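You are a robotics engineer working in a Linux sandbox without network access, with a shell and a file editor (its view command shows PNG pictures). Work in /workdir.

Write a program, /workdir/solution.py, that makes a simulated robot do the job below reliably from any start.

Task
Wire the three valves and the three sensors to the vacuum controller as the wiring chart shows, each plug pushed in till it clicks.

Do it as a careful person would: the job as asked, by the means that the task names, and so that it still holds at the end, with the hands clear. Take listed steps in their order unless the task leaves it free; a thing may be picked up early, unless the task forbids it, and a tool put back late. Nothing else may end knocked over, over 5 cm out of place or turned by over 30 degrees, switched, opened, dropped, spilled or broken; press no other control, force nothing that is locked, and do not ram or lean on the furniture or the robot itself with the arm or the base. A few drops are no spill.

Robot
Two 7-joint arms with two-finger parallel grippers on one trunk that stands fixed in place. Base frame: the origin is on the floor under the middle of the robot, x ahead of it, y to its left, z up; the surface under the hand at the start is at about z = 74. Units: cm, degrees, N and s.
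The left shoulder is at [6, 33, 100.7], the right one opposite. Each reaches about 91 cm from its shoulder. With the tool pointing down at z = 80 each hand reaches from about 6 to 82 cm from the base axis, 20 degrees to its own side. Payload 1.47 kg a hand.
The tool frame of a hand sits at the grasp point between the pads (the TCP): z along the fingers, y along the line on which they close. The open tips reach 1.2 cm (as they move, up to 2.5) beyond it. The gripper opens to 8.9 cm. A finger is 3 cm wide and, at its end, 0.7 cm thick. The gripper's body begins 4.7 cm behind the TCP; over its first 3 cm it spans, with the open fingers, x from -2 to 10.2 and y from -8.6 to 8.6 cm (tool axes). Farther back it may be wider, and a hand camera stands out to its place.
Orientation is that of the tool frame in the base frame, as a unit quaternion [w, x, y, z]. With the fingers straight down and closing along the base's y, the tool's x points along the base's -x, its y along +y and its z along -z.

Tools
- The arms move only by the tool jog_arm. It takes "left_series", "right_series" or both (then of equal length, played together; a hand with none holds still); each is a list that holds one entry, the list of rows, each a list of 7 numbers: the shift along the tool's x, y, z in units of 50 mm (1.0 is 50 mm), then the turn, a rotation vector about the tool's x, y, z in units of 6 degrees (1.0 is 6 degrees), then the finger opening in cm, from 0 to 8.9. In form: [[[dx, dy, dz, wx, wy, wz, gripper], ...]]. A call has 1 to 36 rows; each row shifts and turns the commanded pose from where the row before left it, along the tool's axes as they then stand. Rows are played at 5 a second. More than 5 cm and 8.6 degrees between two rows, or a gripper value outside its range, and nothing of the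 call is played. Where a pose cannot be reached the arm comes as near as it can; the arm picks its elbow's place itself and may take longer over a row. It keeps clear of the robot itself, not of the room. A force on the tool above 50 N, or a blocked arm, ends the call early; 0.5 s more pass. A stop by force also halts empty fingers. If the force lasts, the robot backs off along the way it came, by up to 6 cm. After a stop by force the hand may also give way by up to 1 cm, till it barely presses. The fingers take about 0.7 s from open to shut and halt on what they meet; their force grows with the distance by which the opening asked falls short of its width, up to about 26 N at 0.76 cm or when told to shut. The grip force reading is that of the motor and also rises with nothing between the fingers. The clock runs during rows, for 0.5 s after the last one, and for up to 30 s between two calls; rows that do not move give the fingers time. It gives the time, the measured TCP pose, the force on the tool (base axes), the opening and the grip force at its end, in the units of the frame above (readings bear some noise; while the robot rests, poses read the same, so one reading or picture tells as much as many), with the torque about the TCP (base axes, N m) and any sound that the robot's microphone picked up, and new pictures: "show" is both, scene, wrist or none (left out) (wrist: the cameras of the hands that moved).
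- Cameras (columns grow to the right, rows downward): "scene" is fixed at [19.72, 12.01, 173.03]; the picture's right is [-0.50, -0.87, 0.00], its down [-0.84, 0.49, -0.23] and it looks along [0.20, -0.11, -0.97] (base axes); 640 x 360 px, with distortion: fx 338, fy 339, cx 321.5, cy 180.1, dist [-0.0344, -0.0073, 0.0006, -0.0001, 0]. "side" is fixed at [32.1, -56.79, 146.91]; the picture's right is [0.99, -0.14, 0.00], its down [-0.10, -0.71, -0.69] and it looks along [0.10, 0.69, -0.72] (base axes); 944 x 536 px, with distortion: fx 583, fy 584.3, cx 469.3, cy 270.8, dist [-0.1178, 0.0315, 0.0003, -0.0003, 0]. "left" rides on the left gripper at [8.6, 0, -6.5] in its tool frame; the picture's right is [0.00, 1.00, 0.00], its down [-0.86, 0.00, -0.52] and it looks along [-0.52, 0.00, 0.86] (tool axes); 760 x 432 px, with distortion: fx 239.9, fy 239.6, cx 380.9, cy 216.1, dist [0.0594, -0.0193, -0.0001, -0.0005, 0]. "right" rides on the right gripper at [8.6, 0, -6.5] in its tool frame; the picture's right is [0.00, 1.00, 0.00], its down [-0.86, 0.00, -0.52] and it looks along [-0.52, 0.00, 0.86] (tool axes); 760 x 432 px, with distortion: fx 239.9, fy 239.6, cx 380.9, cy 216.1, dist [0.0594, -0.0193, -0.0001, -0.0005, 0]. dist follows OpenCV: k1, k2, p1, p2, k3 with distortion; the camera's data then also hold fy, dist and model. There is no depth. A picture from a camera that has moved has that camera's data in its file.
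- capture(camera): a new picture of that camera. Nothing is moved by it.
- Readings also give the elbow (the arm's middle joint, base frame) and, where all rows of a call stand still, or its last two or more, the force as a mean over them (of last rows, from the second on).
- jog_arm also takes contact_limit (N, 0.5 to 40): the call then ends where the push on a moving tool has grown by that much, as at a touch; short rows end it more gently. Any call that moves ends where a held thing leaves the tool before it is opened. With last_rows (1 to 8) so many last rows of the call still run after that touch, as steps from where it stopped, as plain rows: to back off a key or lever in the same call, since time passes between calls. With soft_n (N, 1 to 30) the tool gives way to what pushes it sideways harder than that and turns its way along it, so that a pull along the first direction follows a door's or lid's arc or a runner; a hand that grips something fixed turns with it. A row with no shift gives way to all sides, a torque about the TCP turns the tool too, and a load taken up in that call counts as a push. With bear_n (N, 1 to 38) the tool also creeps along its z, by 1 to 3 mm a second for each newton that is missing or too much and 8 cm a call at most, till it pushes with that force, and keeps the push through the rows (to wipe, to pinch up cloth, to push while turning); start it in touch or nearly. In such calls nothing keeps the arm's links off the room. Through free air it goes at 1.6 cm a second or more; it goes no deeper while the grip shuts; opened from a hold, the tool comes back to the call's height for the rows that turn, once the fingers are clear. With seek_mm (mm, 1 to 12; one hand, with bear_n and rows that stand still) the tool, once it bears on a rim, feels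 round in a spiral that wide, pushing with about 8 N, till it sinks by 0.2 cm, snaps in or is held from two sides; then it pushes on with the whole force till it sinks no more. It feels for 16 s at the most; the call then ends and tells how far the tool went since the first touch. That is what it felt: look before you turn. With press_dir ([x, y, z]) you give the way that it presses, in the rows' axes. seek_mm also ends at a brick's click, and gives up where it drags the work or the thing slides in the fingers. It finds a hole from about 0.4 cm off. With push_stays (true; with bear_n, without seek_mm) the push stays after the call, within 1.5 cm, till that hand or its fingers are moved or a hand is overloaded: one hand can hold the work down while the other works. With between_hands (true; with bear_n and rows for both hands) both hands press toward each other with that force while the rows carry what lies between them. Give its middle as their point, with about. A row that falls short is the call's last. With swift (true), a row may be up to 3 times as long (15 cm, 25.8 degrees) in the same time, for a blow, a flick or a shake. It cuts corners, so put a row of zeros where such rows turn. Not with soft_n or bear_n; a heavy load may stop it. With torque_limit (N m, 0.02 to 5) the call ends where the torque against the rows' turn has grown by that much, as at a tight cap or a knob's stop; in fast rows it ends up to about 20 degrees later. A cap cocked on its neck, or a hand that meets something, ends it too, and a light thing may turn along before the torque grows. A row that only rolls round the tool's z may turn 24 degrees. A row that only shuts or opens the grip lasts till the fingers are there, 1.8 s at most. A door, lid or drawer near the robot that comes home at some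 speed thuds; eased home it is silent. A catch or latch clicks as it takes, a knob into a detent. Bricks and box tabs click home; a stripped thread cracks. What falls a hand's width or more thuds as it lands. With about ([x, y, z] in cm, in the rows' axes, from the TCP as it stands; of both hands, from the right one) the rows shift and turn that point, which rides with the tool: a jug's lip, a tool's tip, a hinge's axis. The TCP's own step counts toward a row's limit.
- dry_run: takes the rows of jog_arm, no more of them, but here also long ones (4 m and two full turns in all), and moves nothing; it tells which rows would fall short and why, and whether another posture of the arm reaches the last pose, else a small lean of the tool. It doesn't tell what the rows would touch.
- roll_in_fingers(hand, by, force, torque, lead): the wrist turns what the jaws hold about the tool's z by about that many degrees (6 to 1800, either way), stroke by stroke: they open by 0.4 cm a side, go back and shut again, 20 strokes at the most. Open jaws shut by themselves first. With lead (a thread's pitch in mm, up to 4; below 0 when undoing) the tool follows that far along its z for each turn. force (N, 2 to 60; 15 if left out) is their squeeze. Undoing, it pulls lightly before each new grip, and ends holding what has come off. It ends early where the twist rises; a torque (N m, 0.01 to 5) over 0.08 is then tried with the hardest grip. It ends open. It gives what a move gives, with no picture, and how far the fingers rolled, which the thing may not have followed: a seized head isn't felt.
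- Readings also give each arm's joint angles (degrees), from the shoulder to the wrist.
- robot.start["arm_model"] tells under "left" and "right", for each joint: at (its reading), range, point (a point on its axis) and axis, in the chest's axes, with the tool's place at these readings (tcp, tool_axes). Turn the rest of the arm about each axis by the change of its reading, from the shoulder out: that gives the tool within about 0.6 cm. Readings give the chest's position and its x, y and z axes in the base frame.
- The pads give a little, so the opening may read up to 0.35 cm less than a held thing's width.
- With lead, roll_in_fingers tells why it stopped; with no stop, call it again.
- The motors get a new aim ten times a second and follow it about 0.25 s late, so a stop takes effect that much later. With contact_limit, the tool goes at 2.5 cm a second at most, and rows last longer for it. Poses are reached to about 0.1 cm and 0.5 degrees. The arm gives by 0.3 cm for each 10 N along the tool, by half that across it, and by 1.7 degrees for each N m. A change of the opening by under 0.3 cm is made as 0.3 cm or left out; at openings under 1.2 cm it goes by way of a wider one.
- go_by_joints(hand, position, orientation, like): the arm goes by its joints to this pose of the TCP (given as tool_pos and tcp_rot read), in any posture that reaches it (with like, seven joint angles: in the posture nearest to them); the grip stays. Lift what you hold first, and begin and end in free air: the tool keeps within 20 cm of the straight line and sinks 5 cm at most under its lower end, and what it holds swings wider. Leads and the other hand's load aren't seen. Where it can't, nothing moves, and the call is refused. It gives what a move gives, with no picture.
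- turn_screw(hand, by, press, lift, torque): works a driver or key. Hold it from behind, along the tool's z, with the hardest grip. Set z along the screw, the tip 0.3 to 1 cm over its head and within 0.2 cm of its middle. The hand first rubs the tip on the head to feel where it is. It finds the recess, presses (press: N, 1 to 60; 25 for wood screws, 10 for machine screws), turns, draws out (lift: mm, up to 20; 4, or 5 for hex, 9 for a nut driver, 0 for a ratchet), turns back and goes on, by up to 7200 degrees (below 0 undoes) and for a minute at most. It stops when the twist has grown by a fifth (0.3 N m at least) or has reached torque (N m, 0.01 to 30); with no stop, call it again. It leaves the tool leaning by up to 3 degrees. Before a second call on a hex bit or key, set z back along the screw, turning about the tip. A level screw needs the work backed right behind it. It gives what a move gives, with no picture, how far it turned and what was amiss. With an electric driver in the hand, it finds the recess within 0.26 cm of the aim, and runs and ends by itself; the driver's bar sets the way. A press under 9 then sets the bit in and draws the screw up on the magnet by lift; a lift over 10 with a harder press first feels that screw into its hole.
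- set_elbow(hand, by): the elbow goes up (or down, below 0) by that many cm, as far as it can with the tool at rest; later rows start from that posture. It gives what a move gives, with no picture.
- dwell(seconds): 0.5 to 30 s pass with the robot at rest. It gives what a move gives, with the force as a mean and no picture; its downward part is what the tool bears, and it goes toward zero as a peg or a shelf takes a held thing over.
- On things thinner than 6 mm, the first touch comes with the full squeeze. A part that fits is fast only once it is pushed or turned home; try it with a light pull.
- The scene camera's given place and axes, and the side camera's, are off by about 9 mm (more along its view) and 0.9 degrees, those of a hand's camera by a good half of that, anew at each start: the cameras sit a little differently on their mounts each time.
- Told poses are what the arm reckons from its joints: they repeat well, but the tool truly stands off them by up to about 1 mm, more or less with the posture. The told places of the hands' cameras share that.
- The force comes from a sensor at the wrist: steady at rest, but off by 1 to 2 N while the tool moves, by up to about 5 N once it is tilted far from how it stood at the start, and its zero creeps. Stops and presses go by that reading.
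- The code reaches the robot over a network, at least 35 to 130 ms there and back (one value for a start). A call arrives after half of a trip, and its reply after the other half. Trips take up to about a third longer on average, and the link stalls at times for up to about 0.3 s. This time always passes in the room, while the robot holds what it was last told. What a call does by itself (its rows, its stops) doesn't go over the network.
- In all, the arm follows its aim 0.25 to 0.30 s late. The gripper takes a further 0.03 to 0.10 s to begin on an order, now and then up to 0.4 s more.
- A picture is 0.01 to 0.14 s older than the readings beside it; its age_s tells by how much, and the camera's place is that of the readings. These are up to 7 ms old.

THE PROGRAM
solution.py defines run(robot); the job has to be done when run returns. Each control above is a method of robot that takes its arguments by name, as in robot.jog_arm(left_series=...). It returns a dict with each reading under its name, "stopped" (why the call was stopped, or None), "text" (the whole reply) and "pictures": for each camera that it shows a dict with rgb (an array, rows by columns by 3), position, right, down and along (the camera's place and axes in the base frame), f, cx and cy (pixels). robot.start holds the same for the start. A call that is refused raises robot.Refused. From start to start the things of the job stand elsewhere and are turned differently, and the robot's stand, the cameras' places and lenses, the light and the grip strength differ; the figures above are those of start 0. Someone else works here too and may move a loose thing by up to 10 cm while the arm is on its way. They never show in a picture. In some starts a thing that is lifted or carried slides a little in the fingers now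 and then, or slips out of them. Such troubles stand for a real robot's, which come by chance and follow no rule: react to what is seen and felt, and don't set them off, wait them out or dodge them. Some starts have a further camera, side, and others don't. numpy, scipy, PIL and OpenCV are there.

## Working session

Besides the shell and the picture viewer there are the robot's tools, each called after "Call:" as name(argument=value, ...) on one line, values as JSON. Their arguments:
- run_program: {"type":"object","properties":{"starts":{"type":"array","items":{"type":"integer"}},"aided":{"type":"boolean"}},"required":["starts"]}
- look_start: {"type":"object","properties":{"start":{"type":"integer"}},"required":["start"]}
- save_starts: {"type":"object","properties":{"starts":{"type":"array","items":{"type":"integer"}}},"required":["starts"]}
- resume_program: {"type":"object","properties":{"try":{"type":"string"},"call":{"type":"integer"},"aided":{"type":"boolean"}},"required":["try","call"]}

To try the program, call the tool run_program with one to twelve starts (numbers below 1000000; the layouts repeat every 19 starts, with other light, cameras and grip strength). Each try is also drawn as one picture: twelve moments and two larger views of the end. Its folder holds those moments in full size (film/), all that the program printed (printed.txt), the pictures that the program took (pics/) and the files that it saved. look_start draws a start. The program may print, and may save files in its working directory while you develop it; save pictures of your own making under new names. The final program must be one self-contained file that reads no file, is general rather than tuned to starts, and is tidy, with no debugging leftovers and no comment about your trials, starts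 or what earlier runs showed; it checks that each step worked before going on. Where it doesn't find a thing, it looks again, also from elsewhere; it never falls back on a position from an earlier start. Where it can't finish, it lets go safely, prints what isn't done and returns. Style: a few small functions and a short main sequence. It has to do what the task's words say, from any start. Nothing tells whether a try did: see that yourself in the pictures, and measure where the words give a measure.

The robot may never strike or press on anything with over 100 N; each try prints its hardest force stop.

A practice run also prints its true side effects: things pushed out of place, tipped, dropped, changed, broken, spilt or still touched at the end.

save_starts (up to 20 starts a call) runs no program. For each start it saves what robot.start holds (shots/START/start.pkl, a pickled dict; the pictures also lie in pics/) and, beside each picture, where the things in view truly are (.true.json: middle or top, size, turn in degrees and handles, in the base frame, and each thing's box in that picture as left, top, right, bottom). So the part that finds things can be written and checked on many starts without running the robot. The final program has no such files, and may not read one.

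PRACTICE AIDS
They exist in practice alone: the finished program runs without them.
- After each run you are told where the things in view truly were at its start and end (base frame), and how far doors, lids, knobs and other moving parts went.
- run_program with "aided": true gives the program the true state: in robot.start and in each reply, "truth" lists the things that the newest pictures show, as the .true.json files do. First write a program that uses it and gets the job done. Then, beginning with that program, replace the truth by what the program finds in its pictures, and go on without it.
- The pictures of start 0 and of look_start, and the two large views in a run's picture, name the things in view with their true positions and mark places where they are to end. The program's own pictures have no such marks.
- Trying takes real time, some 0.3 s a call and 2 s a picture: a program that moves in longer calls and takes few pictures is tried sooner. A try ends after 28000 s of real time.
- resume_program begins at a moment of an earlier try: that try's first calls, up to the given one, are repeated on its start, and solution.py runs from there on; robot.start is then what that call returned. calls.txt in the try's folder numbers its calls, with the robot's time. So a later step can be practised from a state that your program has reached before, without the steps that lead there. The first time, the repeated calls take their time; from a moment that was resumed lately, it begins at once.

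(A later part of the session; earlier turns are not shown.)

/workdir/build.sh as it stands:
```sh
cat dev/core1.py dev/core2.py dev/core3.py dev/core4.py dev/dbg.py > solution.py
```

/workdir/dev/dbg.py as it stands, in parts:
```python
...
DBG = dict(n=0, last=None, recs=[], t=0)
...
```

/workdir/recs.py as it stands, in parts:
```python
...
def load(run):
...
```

View /workdir/v/z.png

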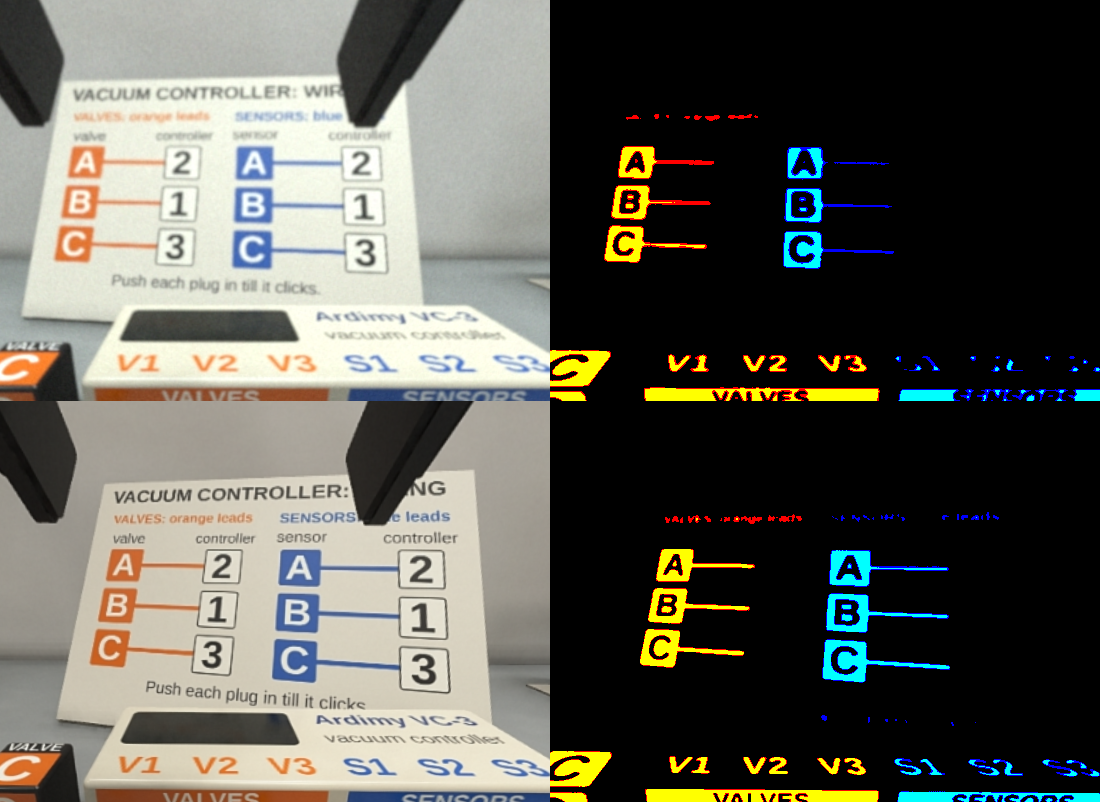

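```bash
cd /workdir && mkdir -p dev/old && cp dev/core*.py dev/chart.py dev/old/
cat > dev/a_base.py <<'E'
"""Wires the valves and sensors to the vacuum controller as the chart shows.

The left hand does the orange leads, the right hand the blue ones. Lengths are in cm, angles in degrees.
"""
from collections import namedtuple
from itertools import count, islice, permutations

import cv2
import numpy as np
from scipy import ndimage as ndi
from scipy.optimize import least_squares, minimize
from scipy.spatial.transform import Rotation

X, Y, Z = np.eye(3)
BENCH_Z = 74.0

# The socket row from left to right: valves A B C, controller V1 V2 V3 S1 S2 S3, sensors A B C.
SOCKET_Y = np.array([25.3, 20.6, 15.9, 9.5, 5.7, 1.9, -1.9, -5.7, -9.5, -15.9, -20.6, -25.3])
SOCKET_Z = 3.55

# A plug: radius and half length of its body, and from its middle to where the cord begins; a cord's length.
PLUG_R, PLUG_HALF, TAIL, CORD = 0.65, 1.3, 2.5, 28.6

# The gripper: openings, an open fingertip in the tool frame, and heights of the TCP over the bench.
OPEN, AJAR, SHUT = 8.9, 2.1, 0.0
FINGERTIP = np.array([1.5, 4.87, 1.13])
GRASP_Z, CARRY_Z, CLEAR_Z = 2.65, 10.0, 22.0

Pose = namedtuple("Pose", "place yaw")


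class Stuck(Exception):
    """A part of the job cannot be done."""


# ---------------------------------------------------------------- geometry, cameras and arms

def turned(yaw):
    return Rotation.from_euler("z", yaw, degrees=True).as_matrix()


def down(yaw=0.0, pitch=0.0):
    """The tool's orientation with the fingers down."""
    return Rotation.from_euler("ZY", [yaw, pitch], degrees=True).as_matrix() @ np.diag([-1.0, 1.0, -1.0])


def heading(yaw):
    return np.stack([np.cos(np.radians(yaw)), np.sin(np.radians(yaw)), np.zeros_like(yaw, float)], -1)


def wrapped(angle):
    return (angle + 180) % 360 - 180


def slid(pose, by):
    return Pose(pose.place + by * heading(pose.yaw), pose.yaw)


def sheet(origin, right, below, width, height, scale):
    """A flat grid of points round the origin, scale of them to the cm."""
    u = np.arange(-round(width * scale / 2), round(width * scale / 2) + 1) / scale
    v = np.arange(-round(height * scale / 2), round(height * scale / 2) + 1) / scale
    return origin + u[None, :, None] * right + v[:, None, None] * below


def patch(u0, u1, v0, v1):
    """Points that fill a level rectangle, u along a pose's heading and v across it."""
    u, v = np.meshgrid(np.linspace(u0, u1, 2 + int((u1 - u0) * 6)), np.linspace(v0, v1, 2 + int((v1 - v0) * 6)))
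    return np.stack([u.ravel(), v.ravel(), 0 * u.ravel()], -1)


class View:
    """A picture with its camera; mount is the camera's shift and turn from its told place."""

    def __init__(self, picture, mount):
        self.picture = picture
        told = np.array([picture["right"], picture["down"], picture["along"]], float).T
        self.axes = told @ Rotation.from_rotvec(mount[3:], degrees=True).as_matrix()
        self.place = np.array(picture["position"], float) + told @ mount[:3]

    def project(self, points):
        p = self.picture
        c = (np.asarray(points, float) - self.place) @ self.axes
        x, y = np.moveaxis(c[..., :2] / np.maximum(c[..., 2:], 1e-3), -1, 0)
        k1, k2, p1, p2, k3 = p["dist"]
        r = np.minimum(x * x + y * y, 4.0)
        k = 1 + r * (k1 + r * (k2 + r * k3))
        u = x * k + 2 * p1 * x * y + p2 * (r + 2 * x * x)
        v = y * k + 2 * p2 * x * y + p1 * (r + 2 * y * y)
        return np.stack([p["f"] * u + p["cx"], p["fy"] * v + p["cy"]], -1)

    def sample(self, image, points, outside=0.0):
        """The image's values where the points appear."""
        return ndi.map_coordinates(image, np.moveaxis(self.project(points)[..., ::-1], -1, 0), order=1, cval=outside)

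    def mean(self, image, pose, points):
        return self.sample(image, pose.place[..., None, :] + points @ turned(pose.yaw).T).mean(-1)

    def grey(self):
        return self.picture["rgb"].mean(2).astype(np.float32)

    def balanced(self):
        rgb = self.picture["rgb"].astype(np.float32)
        return rgb / np.median(rgb[::4, ::4].reshape(-1, 3), 0)

    def tint(self):
        """Above zero where the picture is orange, below where it is blue."""
        rgb = self.balanced()
        return (rgb[..., 0] - rgb[..., 2]) / (rgb[..., 0] + rgb[..., 2] + 0.2)

    def colour(self, sign):
        return np.clip((sign * self.tint() - 0.08) / 0.3, 0, 1)

    def black(self):
        rgb = self.balanced()
        return np.clip((0.75 - rgb.max(2) / cv2.GaussianBlur(np.clip(rgb.mean(2), 0.3, 1.3), (0, 0), 15)) / 0.4, 0, 1)


class Arm:
    """One arm: pos and rot are the measured pose, aim and aim_rot the commanded one that new rows add to."""

    def __init__(self, robot, side):
        self.robot, self.side, self.mount, self.grip = robot, side, np.zeros(6), OPEN
        self.read(robot.start)

    def read(self, reply):
        self.aim = self.pos = np.array(reply[self.side + "_tool_pos"], float)
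        self.aim_rot = self.rot = Rotation.from_quat(np.roll(reply[self.side + "_tcp_rot"], -1)).as_matrix()
        self.force = np.array(reply[self.side + "_force"], float)
        self.width = reply[self.side + "_gripper_width"]
        heard = "".join(line for line in reply["text"].splitlines() if line.startswith("heard"))
        self.clicked = "snap" in heard or "click" in heard

    def move(self, pos, rot, grip=None, step=3.0, rest=0, loaded=False, **options):
        """Go straight to a pose; False if the call was stopped. Under load the tool stays behind its aim."""
        pos, self.grip = np.array(pos, float), self.grip if grip is None else grip
        shift, turn = pos - self.aim, Rotation.from_matrix(self.aim_rot.T @ rot).as_rotvec(degrees=True)
        n = int(min(36 - rest, np.ceil(max(np.linalg.norm(shift) / step, np.linalg.norm(turn) / 7, 1))))
        axes = [self.aim_rot @ Rotation.from_rotvec(turn * i / n, degrees=True).as_matrix() for i in range(n)]
        rows = [[*(shift @ a / n / 5).tolist(), *(turn / n / 6).tolist(), self.grip] for a in axes]
        rows += [[0.0] * 6 + [self.grip]] * rest
        reply = self.robot.jog_arm(**{self.side + "_series": [rows]}, **options)
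        self.read(reply)
        if loaded and not reply["stopped"]:
            self.aim, self.aim_rot = pos, rot
        return not reply["stopped"]

    def set_grip(self, grip):
        self.move(self.aim, self.aim_rot, grip, rest=2)

    def tilt_from(self, rot):
        return Rotation.from_matrix(self.rot @ rot.T).as_rotvec(degrees=True)

    def look(self):
        return View(self.robot.capture(camera=self.side)["pictures"][self.side], self.mount)
E
cat > dev/b_rig.py <<'E'


# ---------------------------------------------------------------- the socket row

def label_pattern(scale):
    y, z = sheet(np.array([0, 1.8]), np.array([-1, 0]), np.array([0, -1]), 56, 3.6, scale).transpose(2, 0, 1)
    bars = (abs(y) > 0.45) & (abs(y) < 11.3) & (z > 2.7)
    tags = (abs(abs(y)[..., None] - SOCKET_Y[:3]).min(-1) < 1.65) & (z > 1.45)
    return ((bars | tags) * np.sign(y)).astype(np.float32)


def spot_row(view):
    """The rough pose of the socket row, from the pattern of its coloured labels; None if it is not seen."""
    tint, pattern, best, row = view.tint(), label_pattern(4), 0.5, None
    for yaw in range(-12, 13, 3):
        for x in np.arange(35, 80, 0.4):
            points = sheet(np.array([x, 0, BENCH_Z + SOCKET_Z + 1.8]), -turned(yaw) @ Y, -Z, 110, 4.6, 4)
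            _, score, _, (u, v) = cv2.minMaxLoc(cv2.matchTemplate(view.sample(tint, points), pattern, cv2.TM_CCORR_NORMED))
            if score > best:
                best, row = score, Pose(points[v + len(pattern) // 2, u + pattern.shape[1] // 2] - 1.8 * Z, yaw)
    log('spot', best, row)
    return row


def peak(score):
    """The highest value of a map and its place (column, row) from the map's middle, between pixels."""
    v, u = np.unravel_index(score[1:-1, 1:-1].argmax(), score[1:-1, 1:-1].shape)
    around = score[v:v + 3, u:u + 3]
    fine = [np.clip((c - a) / max(2 * (2 * b - a - c), 1e-9), -0.5, 0.5) for a, b, c in (around[1], around[:, 1])]
    return around[1, 1], np.array([u + 1, v + 1]) + fine - (np.array(score.shape[::-1]) - 1) / 2


def fingertips(fingers):
    """Pixels of the two open fingertips, in a picture where only the fingers are dark."""
    tips = []
    for left in (215, 440):
        part = cv2.resize(fingers[230:320, left:left + 110], None, fx=4, fy=4, interpolation=cv2.INTER_CUBIC)
        dark = part < (np.percentile(part, 5) + np.percentile(part, 70)) / 2
        labels, _ = ndi.label(dark)
        rows, columns = np.nonzero(labels == np.bincount(labels[dark]).argmax())
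        top = np.sort(rows)[100] - 3
        tips.append([left + (columns[rows < top + 28].mean() - 1.5) / 4, 230 + (top - 2) / 4])
    return np.array(tips)


def socket_pattern(index, scale):
    """A valve's socket is a bright ring, the others are dark holes."""
    r = np.linalg.norm(sheet(np.zeros(3), X, Y, 1.3, 1.3, scale), axis=-1)
    ring, hole = np.exp(-((r - 0.36) / 0.09) ** 2), -1 / (1 + np.exp((r - (0.35 if index < 6 else 0.25)) / 0.04))
    return (ring if index < 3 else hole).astype(np.float32)


def socket_pixels(view, sockets, yaw, fingers, reach):
    """(index, pixel) of each socket that this view shows within reach of where it is expected."""
    grey, found, across = view.grey(), [], -turned(yaw) @ Y
    for index, socket in enumerate(sockets):
        sight = socket - view.place
        if sight @ heading(yaw) < 0.5 * np.linalg.norm(sight):
            continue
        points = sheet(socket, across, -Z, 1.3 + 2 * reach, 1.3 + 2 * reach, 20)
        score, (u, v) = peak(cv2.matchTemplate(view.sample(grey, points), socket_pattern(index, 20), cv2.TM_CCOEFF_NORMED))
        centre = socket + (u * across - v * Z) / 20
        free = view.sample(fingers, sheet(centre, across, -Z, 1.3, 1.3, 5)).min() > 0.5 * np.median(fingers)
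        if free and score > (0.45 if index < 3 else 0.75):
            found.append((index, view.project(centre)))
    return found


def calibrate(pictures, tip_places, row):
    """The camera's mount, the row's pose and its sockets, fitted to the pictures; None if they fit badly.

    tip_places are where the fingertips were for the last picture.
    """
    fingers = np.max([View(picture, np.zeros(6)).grey() for picture in pictures], 0)
    tips = fingertips(fingers)

    def sockets(q):
        return q[6:9] + np.outer(SOCKET_Y + q[10:], turned(q[9]) @ Y)

    def errors(q, seen):
        views = [View(picture, q[:6]) for picture in pictures]
        pixels = [view.project(sockets(q)[index]) - pixel for view, found in zip(views, seen) for index, pixel in found]
        return np.concatenate([q[:3] / 5, q[3:6], q[10:] / 0.3, *3 * (views[-1].project(tip_places) - tips), *pixels])

    q = np.r_[np.zeros(6), row.place, row.yaw, np.zeros(12)]
    for reach in (0.9, 0.5, 0.3):
        seen = [socket_pixels(View(picture, q[:6]), sockets(q), q[9], fingers, reach) for picture in pictures]
        q = least_squares(errors, q, args=(seen,), loss="soft_l1").x
    log('cal', q[:10], [len(x) for x in seen], errors(q, seen)[22:].std(), np.median(abs(errors(q, seen)[18:])))
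    if sum(map(len, seen)) >= 14 and np.median(abs(errors(q, seen)[18:])) < 0.6:
        return q[:6], Pose(q[6:9], q[9]), sockets(q)
E
cat > dev/c_chart.py <<'E'


# ---------------------------------------------------------------- the wiring chart

STROKES = {
    "A": [(0, 10), (5, 0), (8, 7), (2, 7), (8, 7), (10, 10)],
    "B": [(0, 5), (7, 5), (9, 2), (7, 0), (0, 0), (0, 10), (7, 10), (10, 7), (7, 5)],
    "C": [(10, 2), (7, 0), (3, 0), (0, 3), (0, 7), (3, 10), (7, 10), (10, 8)],
    "1": [(1, 2), (5, 0), (5, 10), (0, 10), (10, 10)],
    "2": [(0, 2), (3, 0), (7, 0), (10, 2), (9, 4), (0, 9), (0, 10), (10, 10)],
    "3": [(0, 2), (3, 0), (7, 0), (9, 2), (8, 4), (4, 5), (8, 5), (10, 7), (7, 10), (3, 10), (0, 8)],
}


def glyph(ink):
    """The largest blot of ink, scaled to a standard size and contrast."""
    labels, blots = ndi.label(ink)
    if not blots:
        return np.zeros(400)
    blot = (labels == np.bincount(labels[ink]).argmax()).astype(np.uint8)
    shape = cv2.resize(blot[ndi.find_objects(blot)[0]].astype(np.float32), (20, 20), interpolation=cv2.INTER_AREA)
    shape = cv2.GaussianBlur(shape, (0, 0), 1.2).ravel()
    return (shape - shape.mean()) / (20 * shape.std() + 1e-6)


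def spell(inks, characters):
    """Which of the characters each picture shows, each being used once; None if that is unclear."""
    types = [cv2.polylines(np.zeros((140, 140), np.uint8), [10 * np.int32(STROKES[c]) + 20], False, 1, 24) for c in characters]
    match = np.array([glyph(ink) for ink in inks]) @ np.array([glyph(ink > 0) for ink in types]).T
    best, second = sorted(permutations(range(3)), key=lambda order: -match[range(3), order].sum())[:2]
    log('  spell', characters, best, match[range(3), best], match[range(3), best].sum() - match[range(3), second].sum())
    return best if match[range(3), best].sum() > match[range(3), second].sum() + 0.4 else None


def chart_rows(grey, tint, level):
    """(letter, digit) as ink, for each coloured square with a line that leads to a numbered box."""
    labels, _ = ndi.label(tint > level)
    for k, (rows, columns) in enumerate(ndi.find_objects(labels), 1):
        shape = ndi.binary_fill_holes(labels[rows, columns] == k)
        thickness = shape.sum(0)
        size, length = thickness.max(), len(thickness)
        if size < 16 or not 2 < length / size < 4.5:
            continue
        square = ndi.binary_opening(shape, np.ones((size // 2, size // 2)))
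        if square.any() and thickness[:size].mean() > 0.7 * size and thickness[-length // 3:].max() < 0.4 * size:
            letter = ndi.binary_erosion(square, iterations=2) & (tint[rows, columns] < 0.5 * tint[rows, columns][square].max())
            middle = columns.stop + 0.5 * square.sum() / size, rows.start + np.nonzero(shape[:, -5:])[0].mean()
            box = cv2.getRectSubPix(grey, (int(0.75 * size), int(0.85 * size)), middle)
            yield letter, box < (box.min() + box.max()) / 2


def read_chart(view, sign, points):
    """The pairs of sockets that the chart joins with leads of one colour; None if it cannot be read."""
    grey, tint = view.sample(view.grey(), points), sign * view.sample(view.tint(), points)
    for level in (0.15, 0.11, 0.08, 0.2):
        rows = list(chart_rows(grey, tint, level))
        log('  chart rows', level, len(rows))
        if len(rows) == 3:
            letters, digits = (spell(inks, characters) for inks, characters in zip(zip(*rows), ("ABC", "123")))
            if letters and digits:
                return [(a, 3 + k) if sign > 0 else (6 + k, 9 + a) for a, k in zip(letters, digits)]
E
cat > dev/d_leads.py <<'E'


# ---------------------------------------------------------------- plugs and cords

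BODY = patch(-1.15, 1.15, -0.5, 0.5)
RIM = np.vstack([patch(-1.2, 1.2, 0.85, 1.1), patch(-1.2, 1.2, -1.1, -0.85), patch(1.7, 2.0, -0.6, 0.6)])
SLEEVE = patch(-2.25, -1.8, -0.12, 0.12)
AROUND = patch(-1.9, 1.9, -1.1, 1.1)
PIN = patch(1.5, 2.7, -0.5, 0.5)
FINGERS = patch(-1.6, 1.6, -1.7, 1.7)
BESIDE = np.vstack([patch(-2.5, 0.7, 0.95, 1.95), patch(-2.5, 0.7, -1.95, -0.95)])
STEP = 0.4


def find_plugs(view, sign, places):
    """The plugs of one colour that lie at some of the places, the clearest first."""
    colour, black = view.colour(sign), view.black()
    places = places[view.sample(ndi.uniform_filter(colour, 3), places) > 0.9]
    if not len(places):
        return []
    poses = [Pose(places, yaw) for yaw in np.arange(-180.0, 180, 10)]
    scores = np.array([2 * view.mean(colour, p, BODY) - view.mean(colour, p, RIM) + view.mean(black, p, SLEEVE) / 2 for p in poses])
    best, plugs = scores.max(0), []
    while best.max() > 1.7:
        plug = Pose(places[best.argmax()], poses[scores[:, best.argmax()].argmax()].yaw)
        log('   plug score', best.max(), plug, level=2)
        plugs.append(refined(view, colour, plug))
        u, v, _ = ((places - plug.place) @ turned(plug.yaw)).T
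        best[(np.hypot(u, v) < 1.1) | (abs(u + 1.2) < 3.3) & (abs(v) < 0.9)] = 0
    return plugs


def refined(view, colour, plug):
    """The plug's pose fitted to its outline."""
    edge = np.minimum(PLUG_HALF + 0.05 - abs(AROUND[:, 0]), PLUG_R - abs(AROUND[:, 1]))
    weight = np.tanh(edge / 0.1) * np.exp(-(edge / 0.35) ** 2)

    def moved(q):
        return Pose(plug.place + [q[0], q[1], 0], plug.yaw + 20 * q[2])

    def misfit(q):
        return -view.sample(colour, moved(q).place + AROUND @ turned(moved(q).yaw).T) @ weight

    options = dict(initial_simplex=np.vstack([np.zeros(3), 0.2 * np.eye(3)]), xatol=0.005, fatol=np.inf)
    return moved(minimize(misfit, np.zeros(3), method="Nelder-Mead", options=options).x)


def cord_gaps(view, sign, tails):
    """A picture that is 0 on cords like those that leave these tails, and 1 where there is none."""
    tint = cv2.GaussianBlur(sign * view.tint(), (0, 0), 0.8)
    typical = np.median([view.sample(tint, t.place + patch(-1.5, -1.4, -0.6, 0.6) @ turned(t.yaw).T).max() for t in tails])
    return (1 - np.clip(tint / max(typical, 0.1), 0, 1)) ** 2


def cord_paths(view, gaps, tail):
    """Step by step, the smooth paths from a plug's tail that fit the picture best, with their last yaws and costs."""
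    paths, yaws, costs, bends = tail.place[None, None], np.array([tail.yaw + 180.0]), np.zeros(1), np.arange(-25.0, 26, 5)
    while True:
        yaws = (yaws[:, None] + bends).ravel()
        ends = np.repeat(paths[:, -1], len(bends), 0) + STEP * heading(yaws)
        costs = (costs[:, None] + (bends / 25) ** 2).ravel() + view.sample(gaps, ends, 0.3)
        order = costs.argsort()
        cells = np.round(np.c_[ends[:, :2] / 0.15, yaws / 5]).astype(int) @ [10 ** 6, 10 ** 3, 1]
        keep = order[np.sort(np.unique(cells[order], return_index=True)[1])[:1200]]
        paths, yaws, costs = np.hstack([paths[keep // len(bends)], ends[keep, None]]), yaws[keep], costs[keep]
        yield paths, yaws, costs


def cord_misfits(view, sign, plugs, z):
    """[i, j]: how badly a cord of the right length, at about height z, fits the picture from plug i to plug j."""
    yaws = np.array([plug.yaw for plug in plugs])
    sights = np.array([slid(plug, -TAIL).place for plug in plugs]) - view.place
    stretch = (z - view.place[2]) / sights[:, 2]
    places, extra = view.place + sights * stretch[:, None], np.linalg.norm(sights[:, :2], axis=1) * (stretch - 1) / 2
    tails = list(map(Pose, places, yaws))
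    gaps, misfits = cord_gaps(view, sign, tails), np.full((len(plugs),) * 2, 25.0)
    for i, tail in enumerate(tails):
        for length, (paths, last, costs) in zip(np.arange(STEP, CORD + 6, STEP), cord_paths(view, gaps, tail)):
            if length > CORD - 5:
                miss = ((paths[:, -1:] - places) ** 2).sum(-1) / 0.35 ** 2 + (wrapped(last[:, None] - yaws) / 20) ** 2
                spare = (length - CORD - extra[i] - extra) / (1 + extra[i] + extra)
                misfits[i] = np.minimum(misfits[i], (costs[:, None] + miss).min(0) + spare ** 2)
    return np.minimum(misfits, misfits.T)


def pairings(items):
    if not items:
        yield []
    for other in items[1:]:
        for rest in pairings([item for item in items[1:] if item != other]):
            yield [(items[0], other)] + rest


def abreast(a, b):
    along, across, _ = abs((b.place - a.place) @ turned(a.yaw))
    return abs(wrapped(a.yaw - b.yaw)) < 12 and along < 1.6 and across < 5.6


def alike(a, b):
    return np.linalg.norm(a.place - b.place) < 0.3 and abs(wrapped(a.yaw - b.yaw)) < 6


def own_cord(view, sign, plug):
    """Points along the first stretch of a plug's cord, as far as it is seen."""
    tail = slid(plug, -TAIL)
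    gaps = cord_gaps(view, sign, [tail])
    path = next(islice(cord_paths(view, gaps, tail), 27, None))[0][0]
    lost = ndi.uniform_filter1d(view.sample(gaps, path, 1.0), 3) > 0.5
    return path[:np.argmax(np.r_[False, False, lost[2:], True])]


def other_leads(view, plug, cord):
    """A picture of all plugs and cords but this plug and this stretch of its cord."""
    others = np.clip((abs(view.tint()) - 0.12) / 0.2, 0, 1)
    outline = plug.place + np.array([[-1.65, -0.8, 0], [1.6, -0.8, 0], [1.6, 0.8, 0], [-1.65, 0.8, 0]]) @ turned(plug.yaw).T
    width = round(0.8 * view.picture["f"] / np.linalg.norm(view.place - plug.place))
    cv2.fillConvexPoly(others, np.int32(16 * view.project(outline)), 0, shift=4)
    return cv2.polylines(others, [np.int32(16 * view.project(cord))], False, 0, width, shift=4)


def grips_along(plug, cord):
    """Poses at which the fingers could pinch a plug or its cord."""
    ways = cord[:-4] - cord[4:]
    on_cord = map(Pose, cord[2:-4], np.degrees(np.arctan2(ways[:, 1], ways[:, 0])))
    return [slid(plug, by) for by in np.arange(1.2, -3.0, -STEP)] + list(on_cord)


def hanging_cord(a, b, ahead):
    """Points of the curve that a cord will make between two plugged sockets."""
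    t = np.linspace(0, 1, 30)[:, None]
    depth = 0.5 * np.sqrt(CORD ** 2 - 1.3 * np.sum((a - b) ** 2))
    return a + (b - a) * t * t * (3 - 2 * t) - (PLUG_HALF + TAIL + 3.7 * depth * t * (1 - t)) * ahead
E
sed -i 's/from itertools import count, islice, permutations/from itertools import islice, permutations/' dev/a_base.py
cat > t_new.py <<'E'
import pickle,numpy as np,time
np.set_printoptions(precision=2, suppress=True, linewidth=250)
out=[]
def log(*a,**k): out.append(' '.join('%.2f'%x if isinstance(x,(float,np.floating)) else str(x) for x in a))
exec(''.join(open('/workdir/dev/%s.py'%i).read() for i in ('a_base','b_rig','c_chart','d_leads')))
for s in (4,6,7,8,11,12,15,16):
    D=pickle.load(open('runs/006_start%d/log.pkl'%s,'rb'))
    c=D['left_chart']; v=View(c['pic'],np.zeros(6))
    centre=np.array(c['pos'])+[2,-6,-17]
    pts=sheet(centre+[20,0,10],-Y,-turned(0)@[0.3,0,0.954],84,40,10)
    out.clear()
    r=[read_chart(v,sg,pts) for sg in (1,-1)]
    t=time.time()
    for k in D:
        if 'rough' in k and isinstance(D[k],dict): spot_row(View(D[k]['pic'],np.zeros(6)))
    print(s,r,[o[-4:] for o in out if 'spell' in o],[o[:9] for o in out if 'spot' in o],round(time.time()-t,1))
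print(list(D))
E
python3 t_new.py
```

```text
4 [[(0, 4), (1, 3), (2, 5)], [(7, 9), (6, 10), (8, 11)]] ['0.67', '0.70', '0.94', '0.88'] [] 0.0
6 [[(0, 4), (1, 3), (2, 5)], [(7, 9), (6, 10), (8, 11)]] ['0.91', '0.84', '0.88', '0.60'] [] 0.0
7 [[(0, 4), (1, 3), (2, 5)], [(7, 9), (6, 10), (8, 11)]] ['0.67', '0.82', '1.12', '0.77'] [] 0.0
8 [[(0, 4), (1, 3), (2, 5)], [(7, 9), (6, 10), (8, 11)]] ['0.92', '0.76', '0.80', '0.58'] [] 0.0
11 [[(0, 4), (1, 3), (2, 5)], [(7, 9), (6, 10), (8, 11)]] ['0.61', '0.70', '1.06', '0.72'] [] 0.0
12 [[(0, 4), (1, 3), (2, 5)], [(7, 9), (6, 10), (8, 11)]] ['1.14', '0.78', '0.93', '0.68'] [] 0.0
15 [[(0, 4), (1, 3), (2, 5)], [(7, 9), (6, 10), (8, 11)]] ['0.77', '0.76', '0.95', '0.66'] [] 0.0
16 [[(0, 4), (1, 3), (2, 5)], [(7, 9), (6, 10), (8, 11)]] ['0.85', '0.74', '1.02', '0.75'] [] 0.0
['left_look', 'left_rough', 'left_surveyA', 'left_surveyB', 'left_far0', 'left_far1', 'left_near0', 'left_near1', 'left_near2', 'left_chart', 'right_look', 'right_rough', 'right_surveyA', 'right_surveyB', 'right_far0', 'right_far1', 'right_near0', 'right_near1', 'right_near2', 'right_chart']
```

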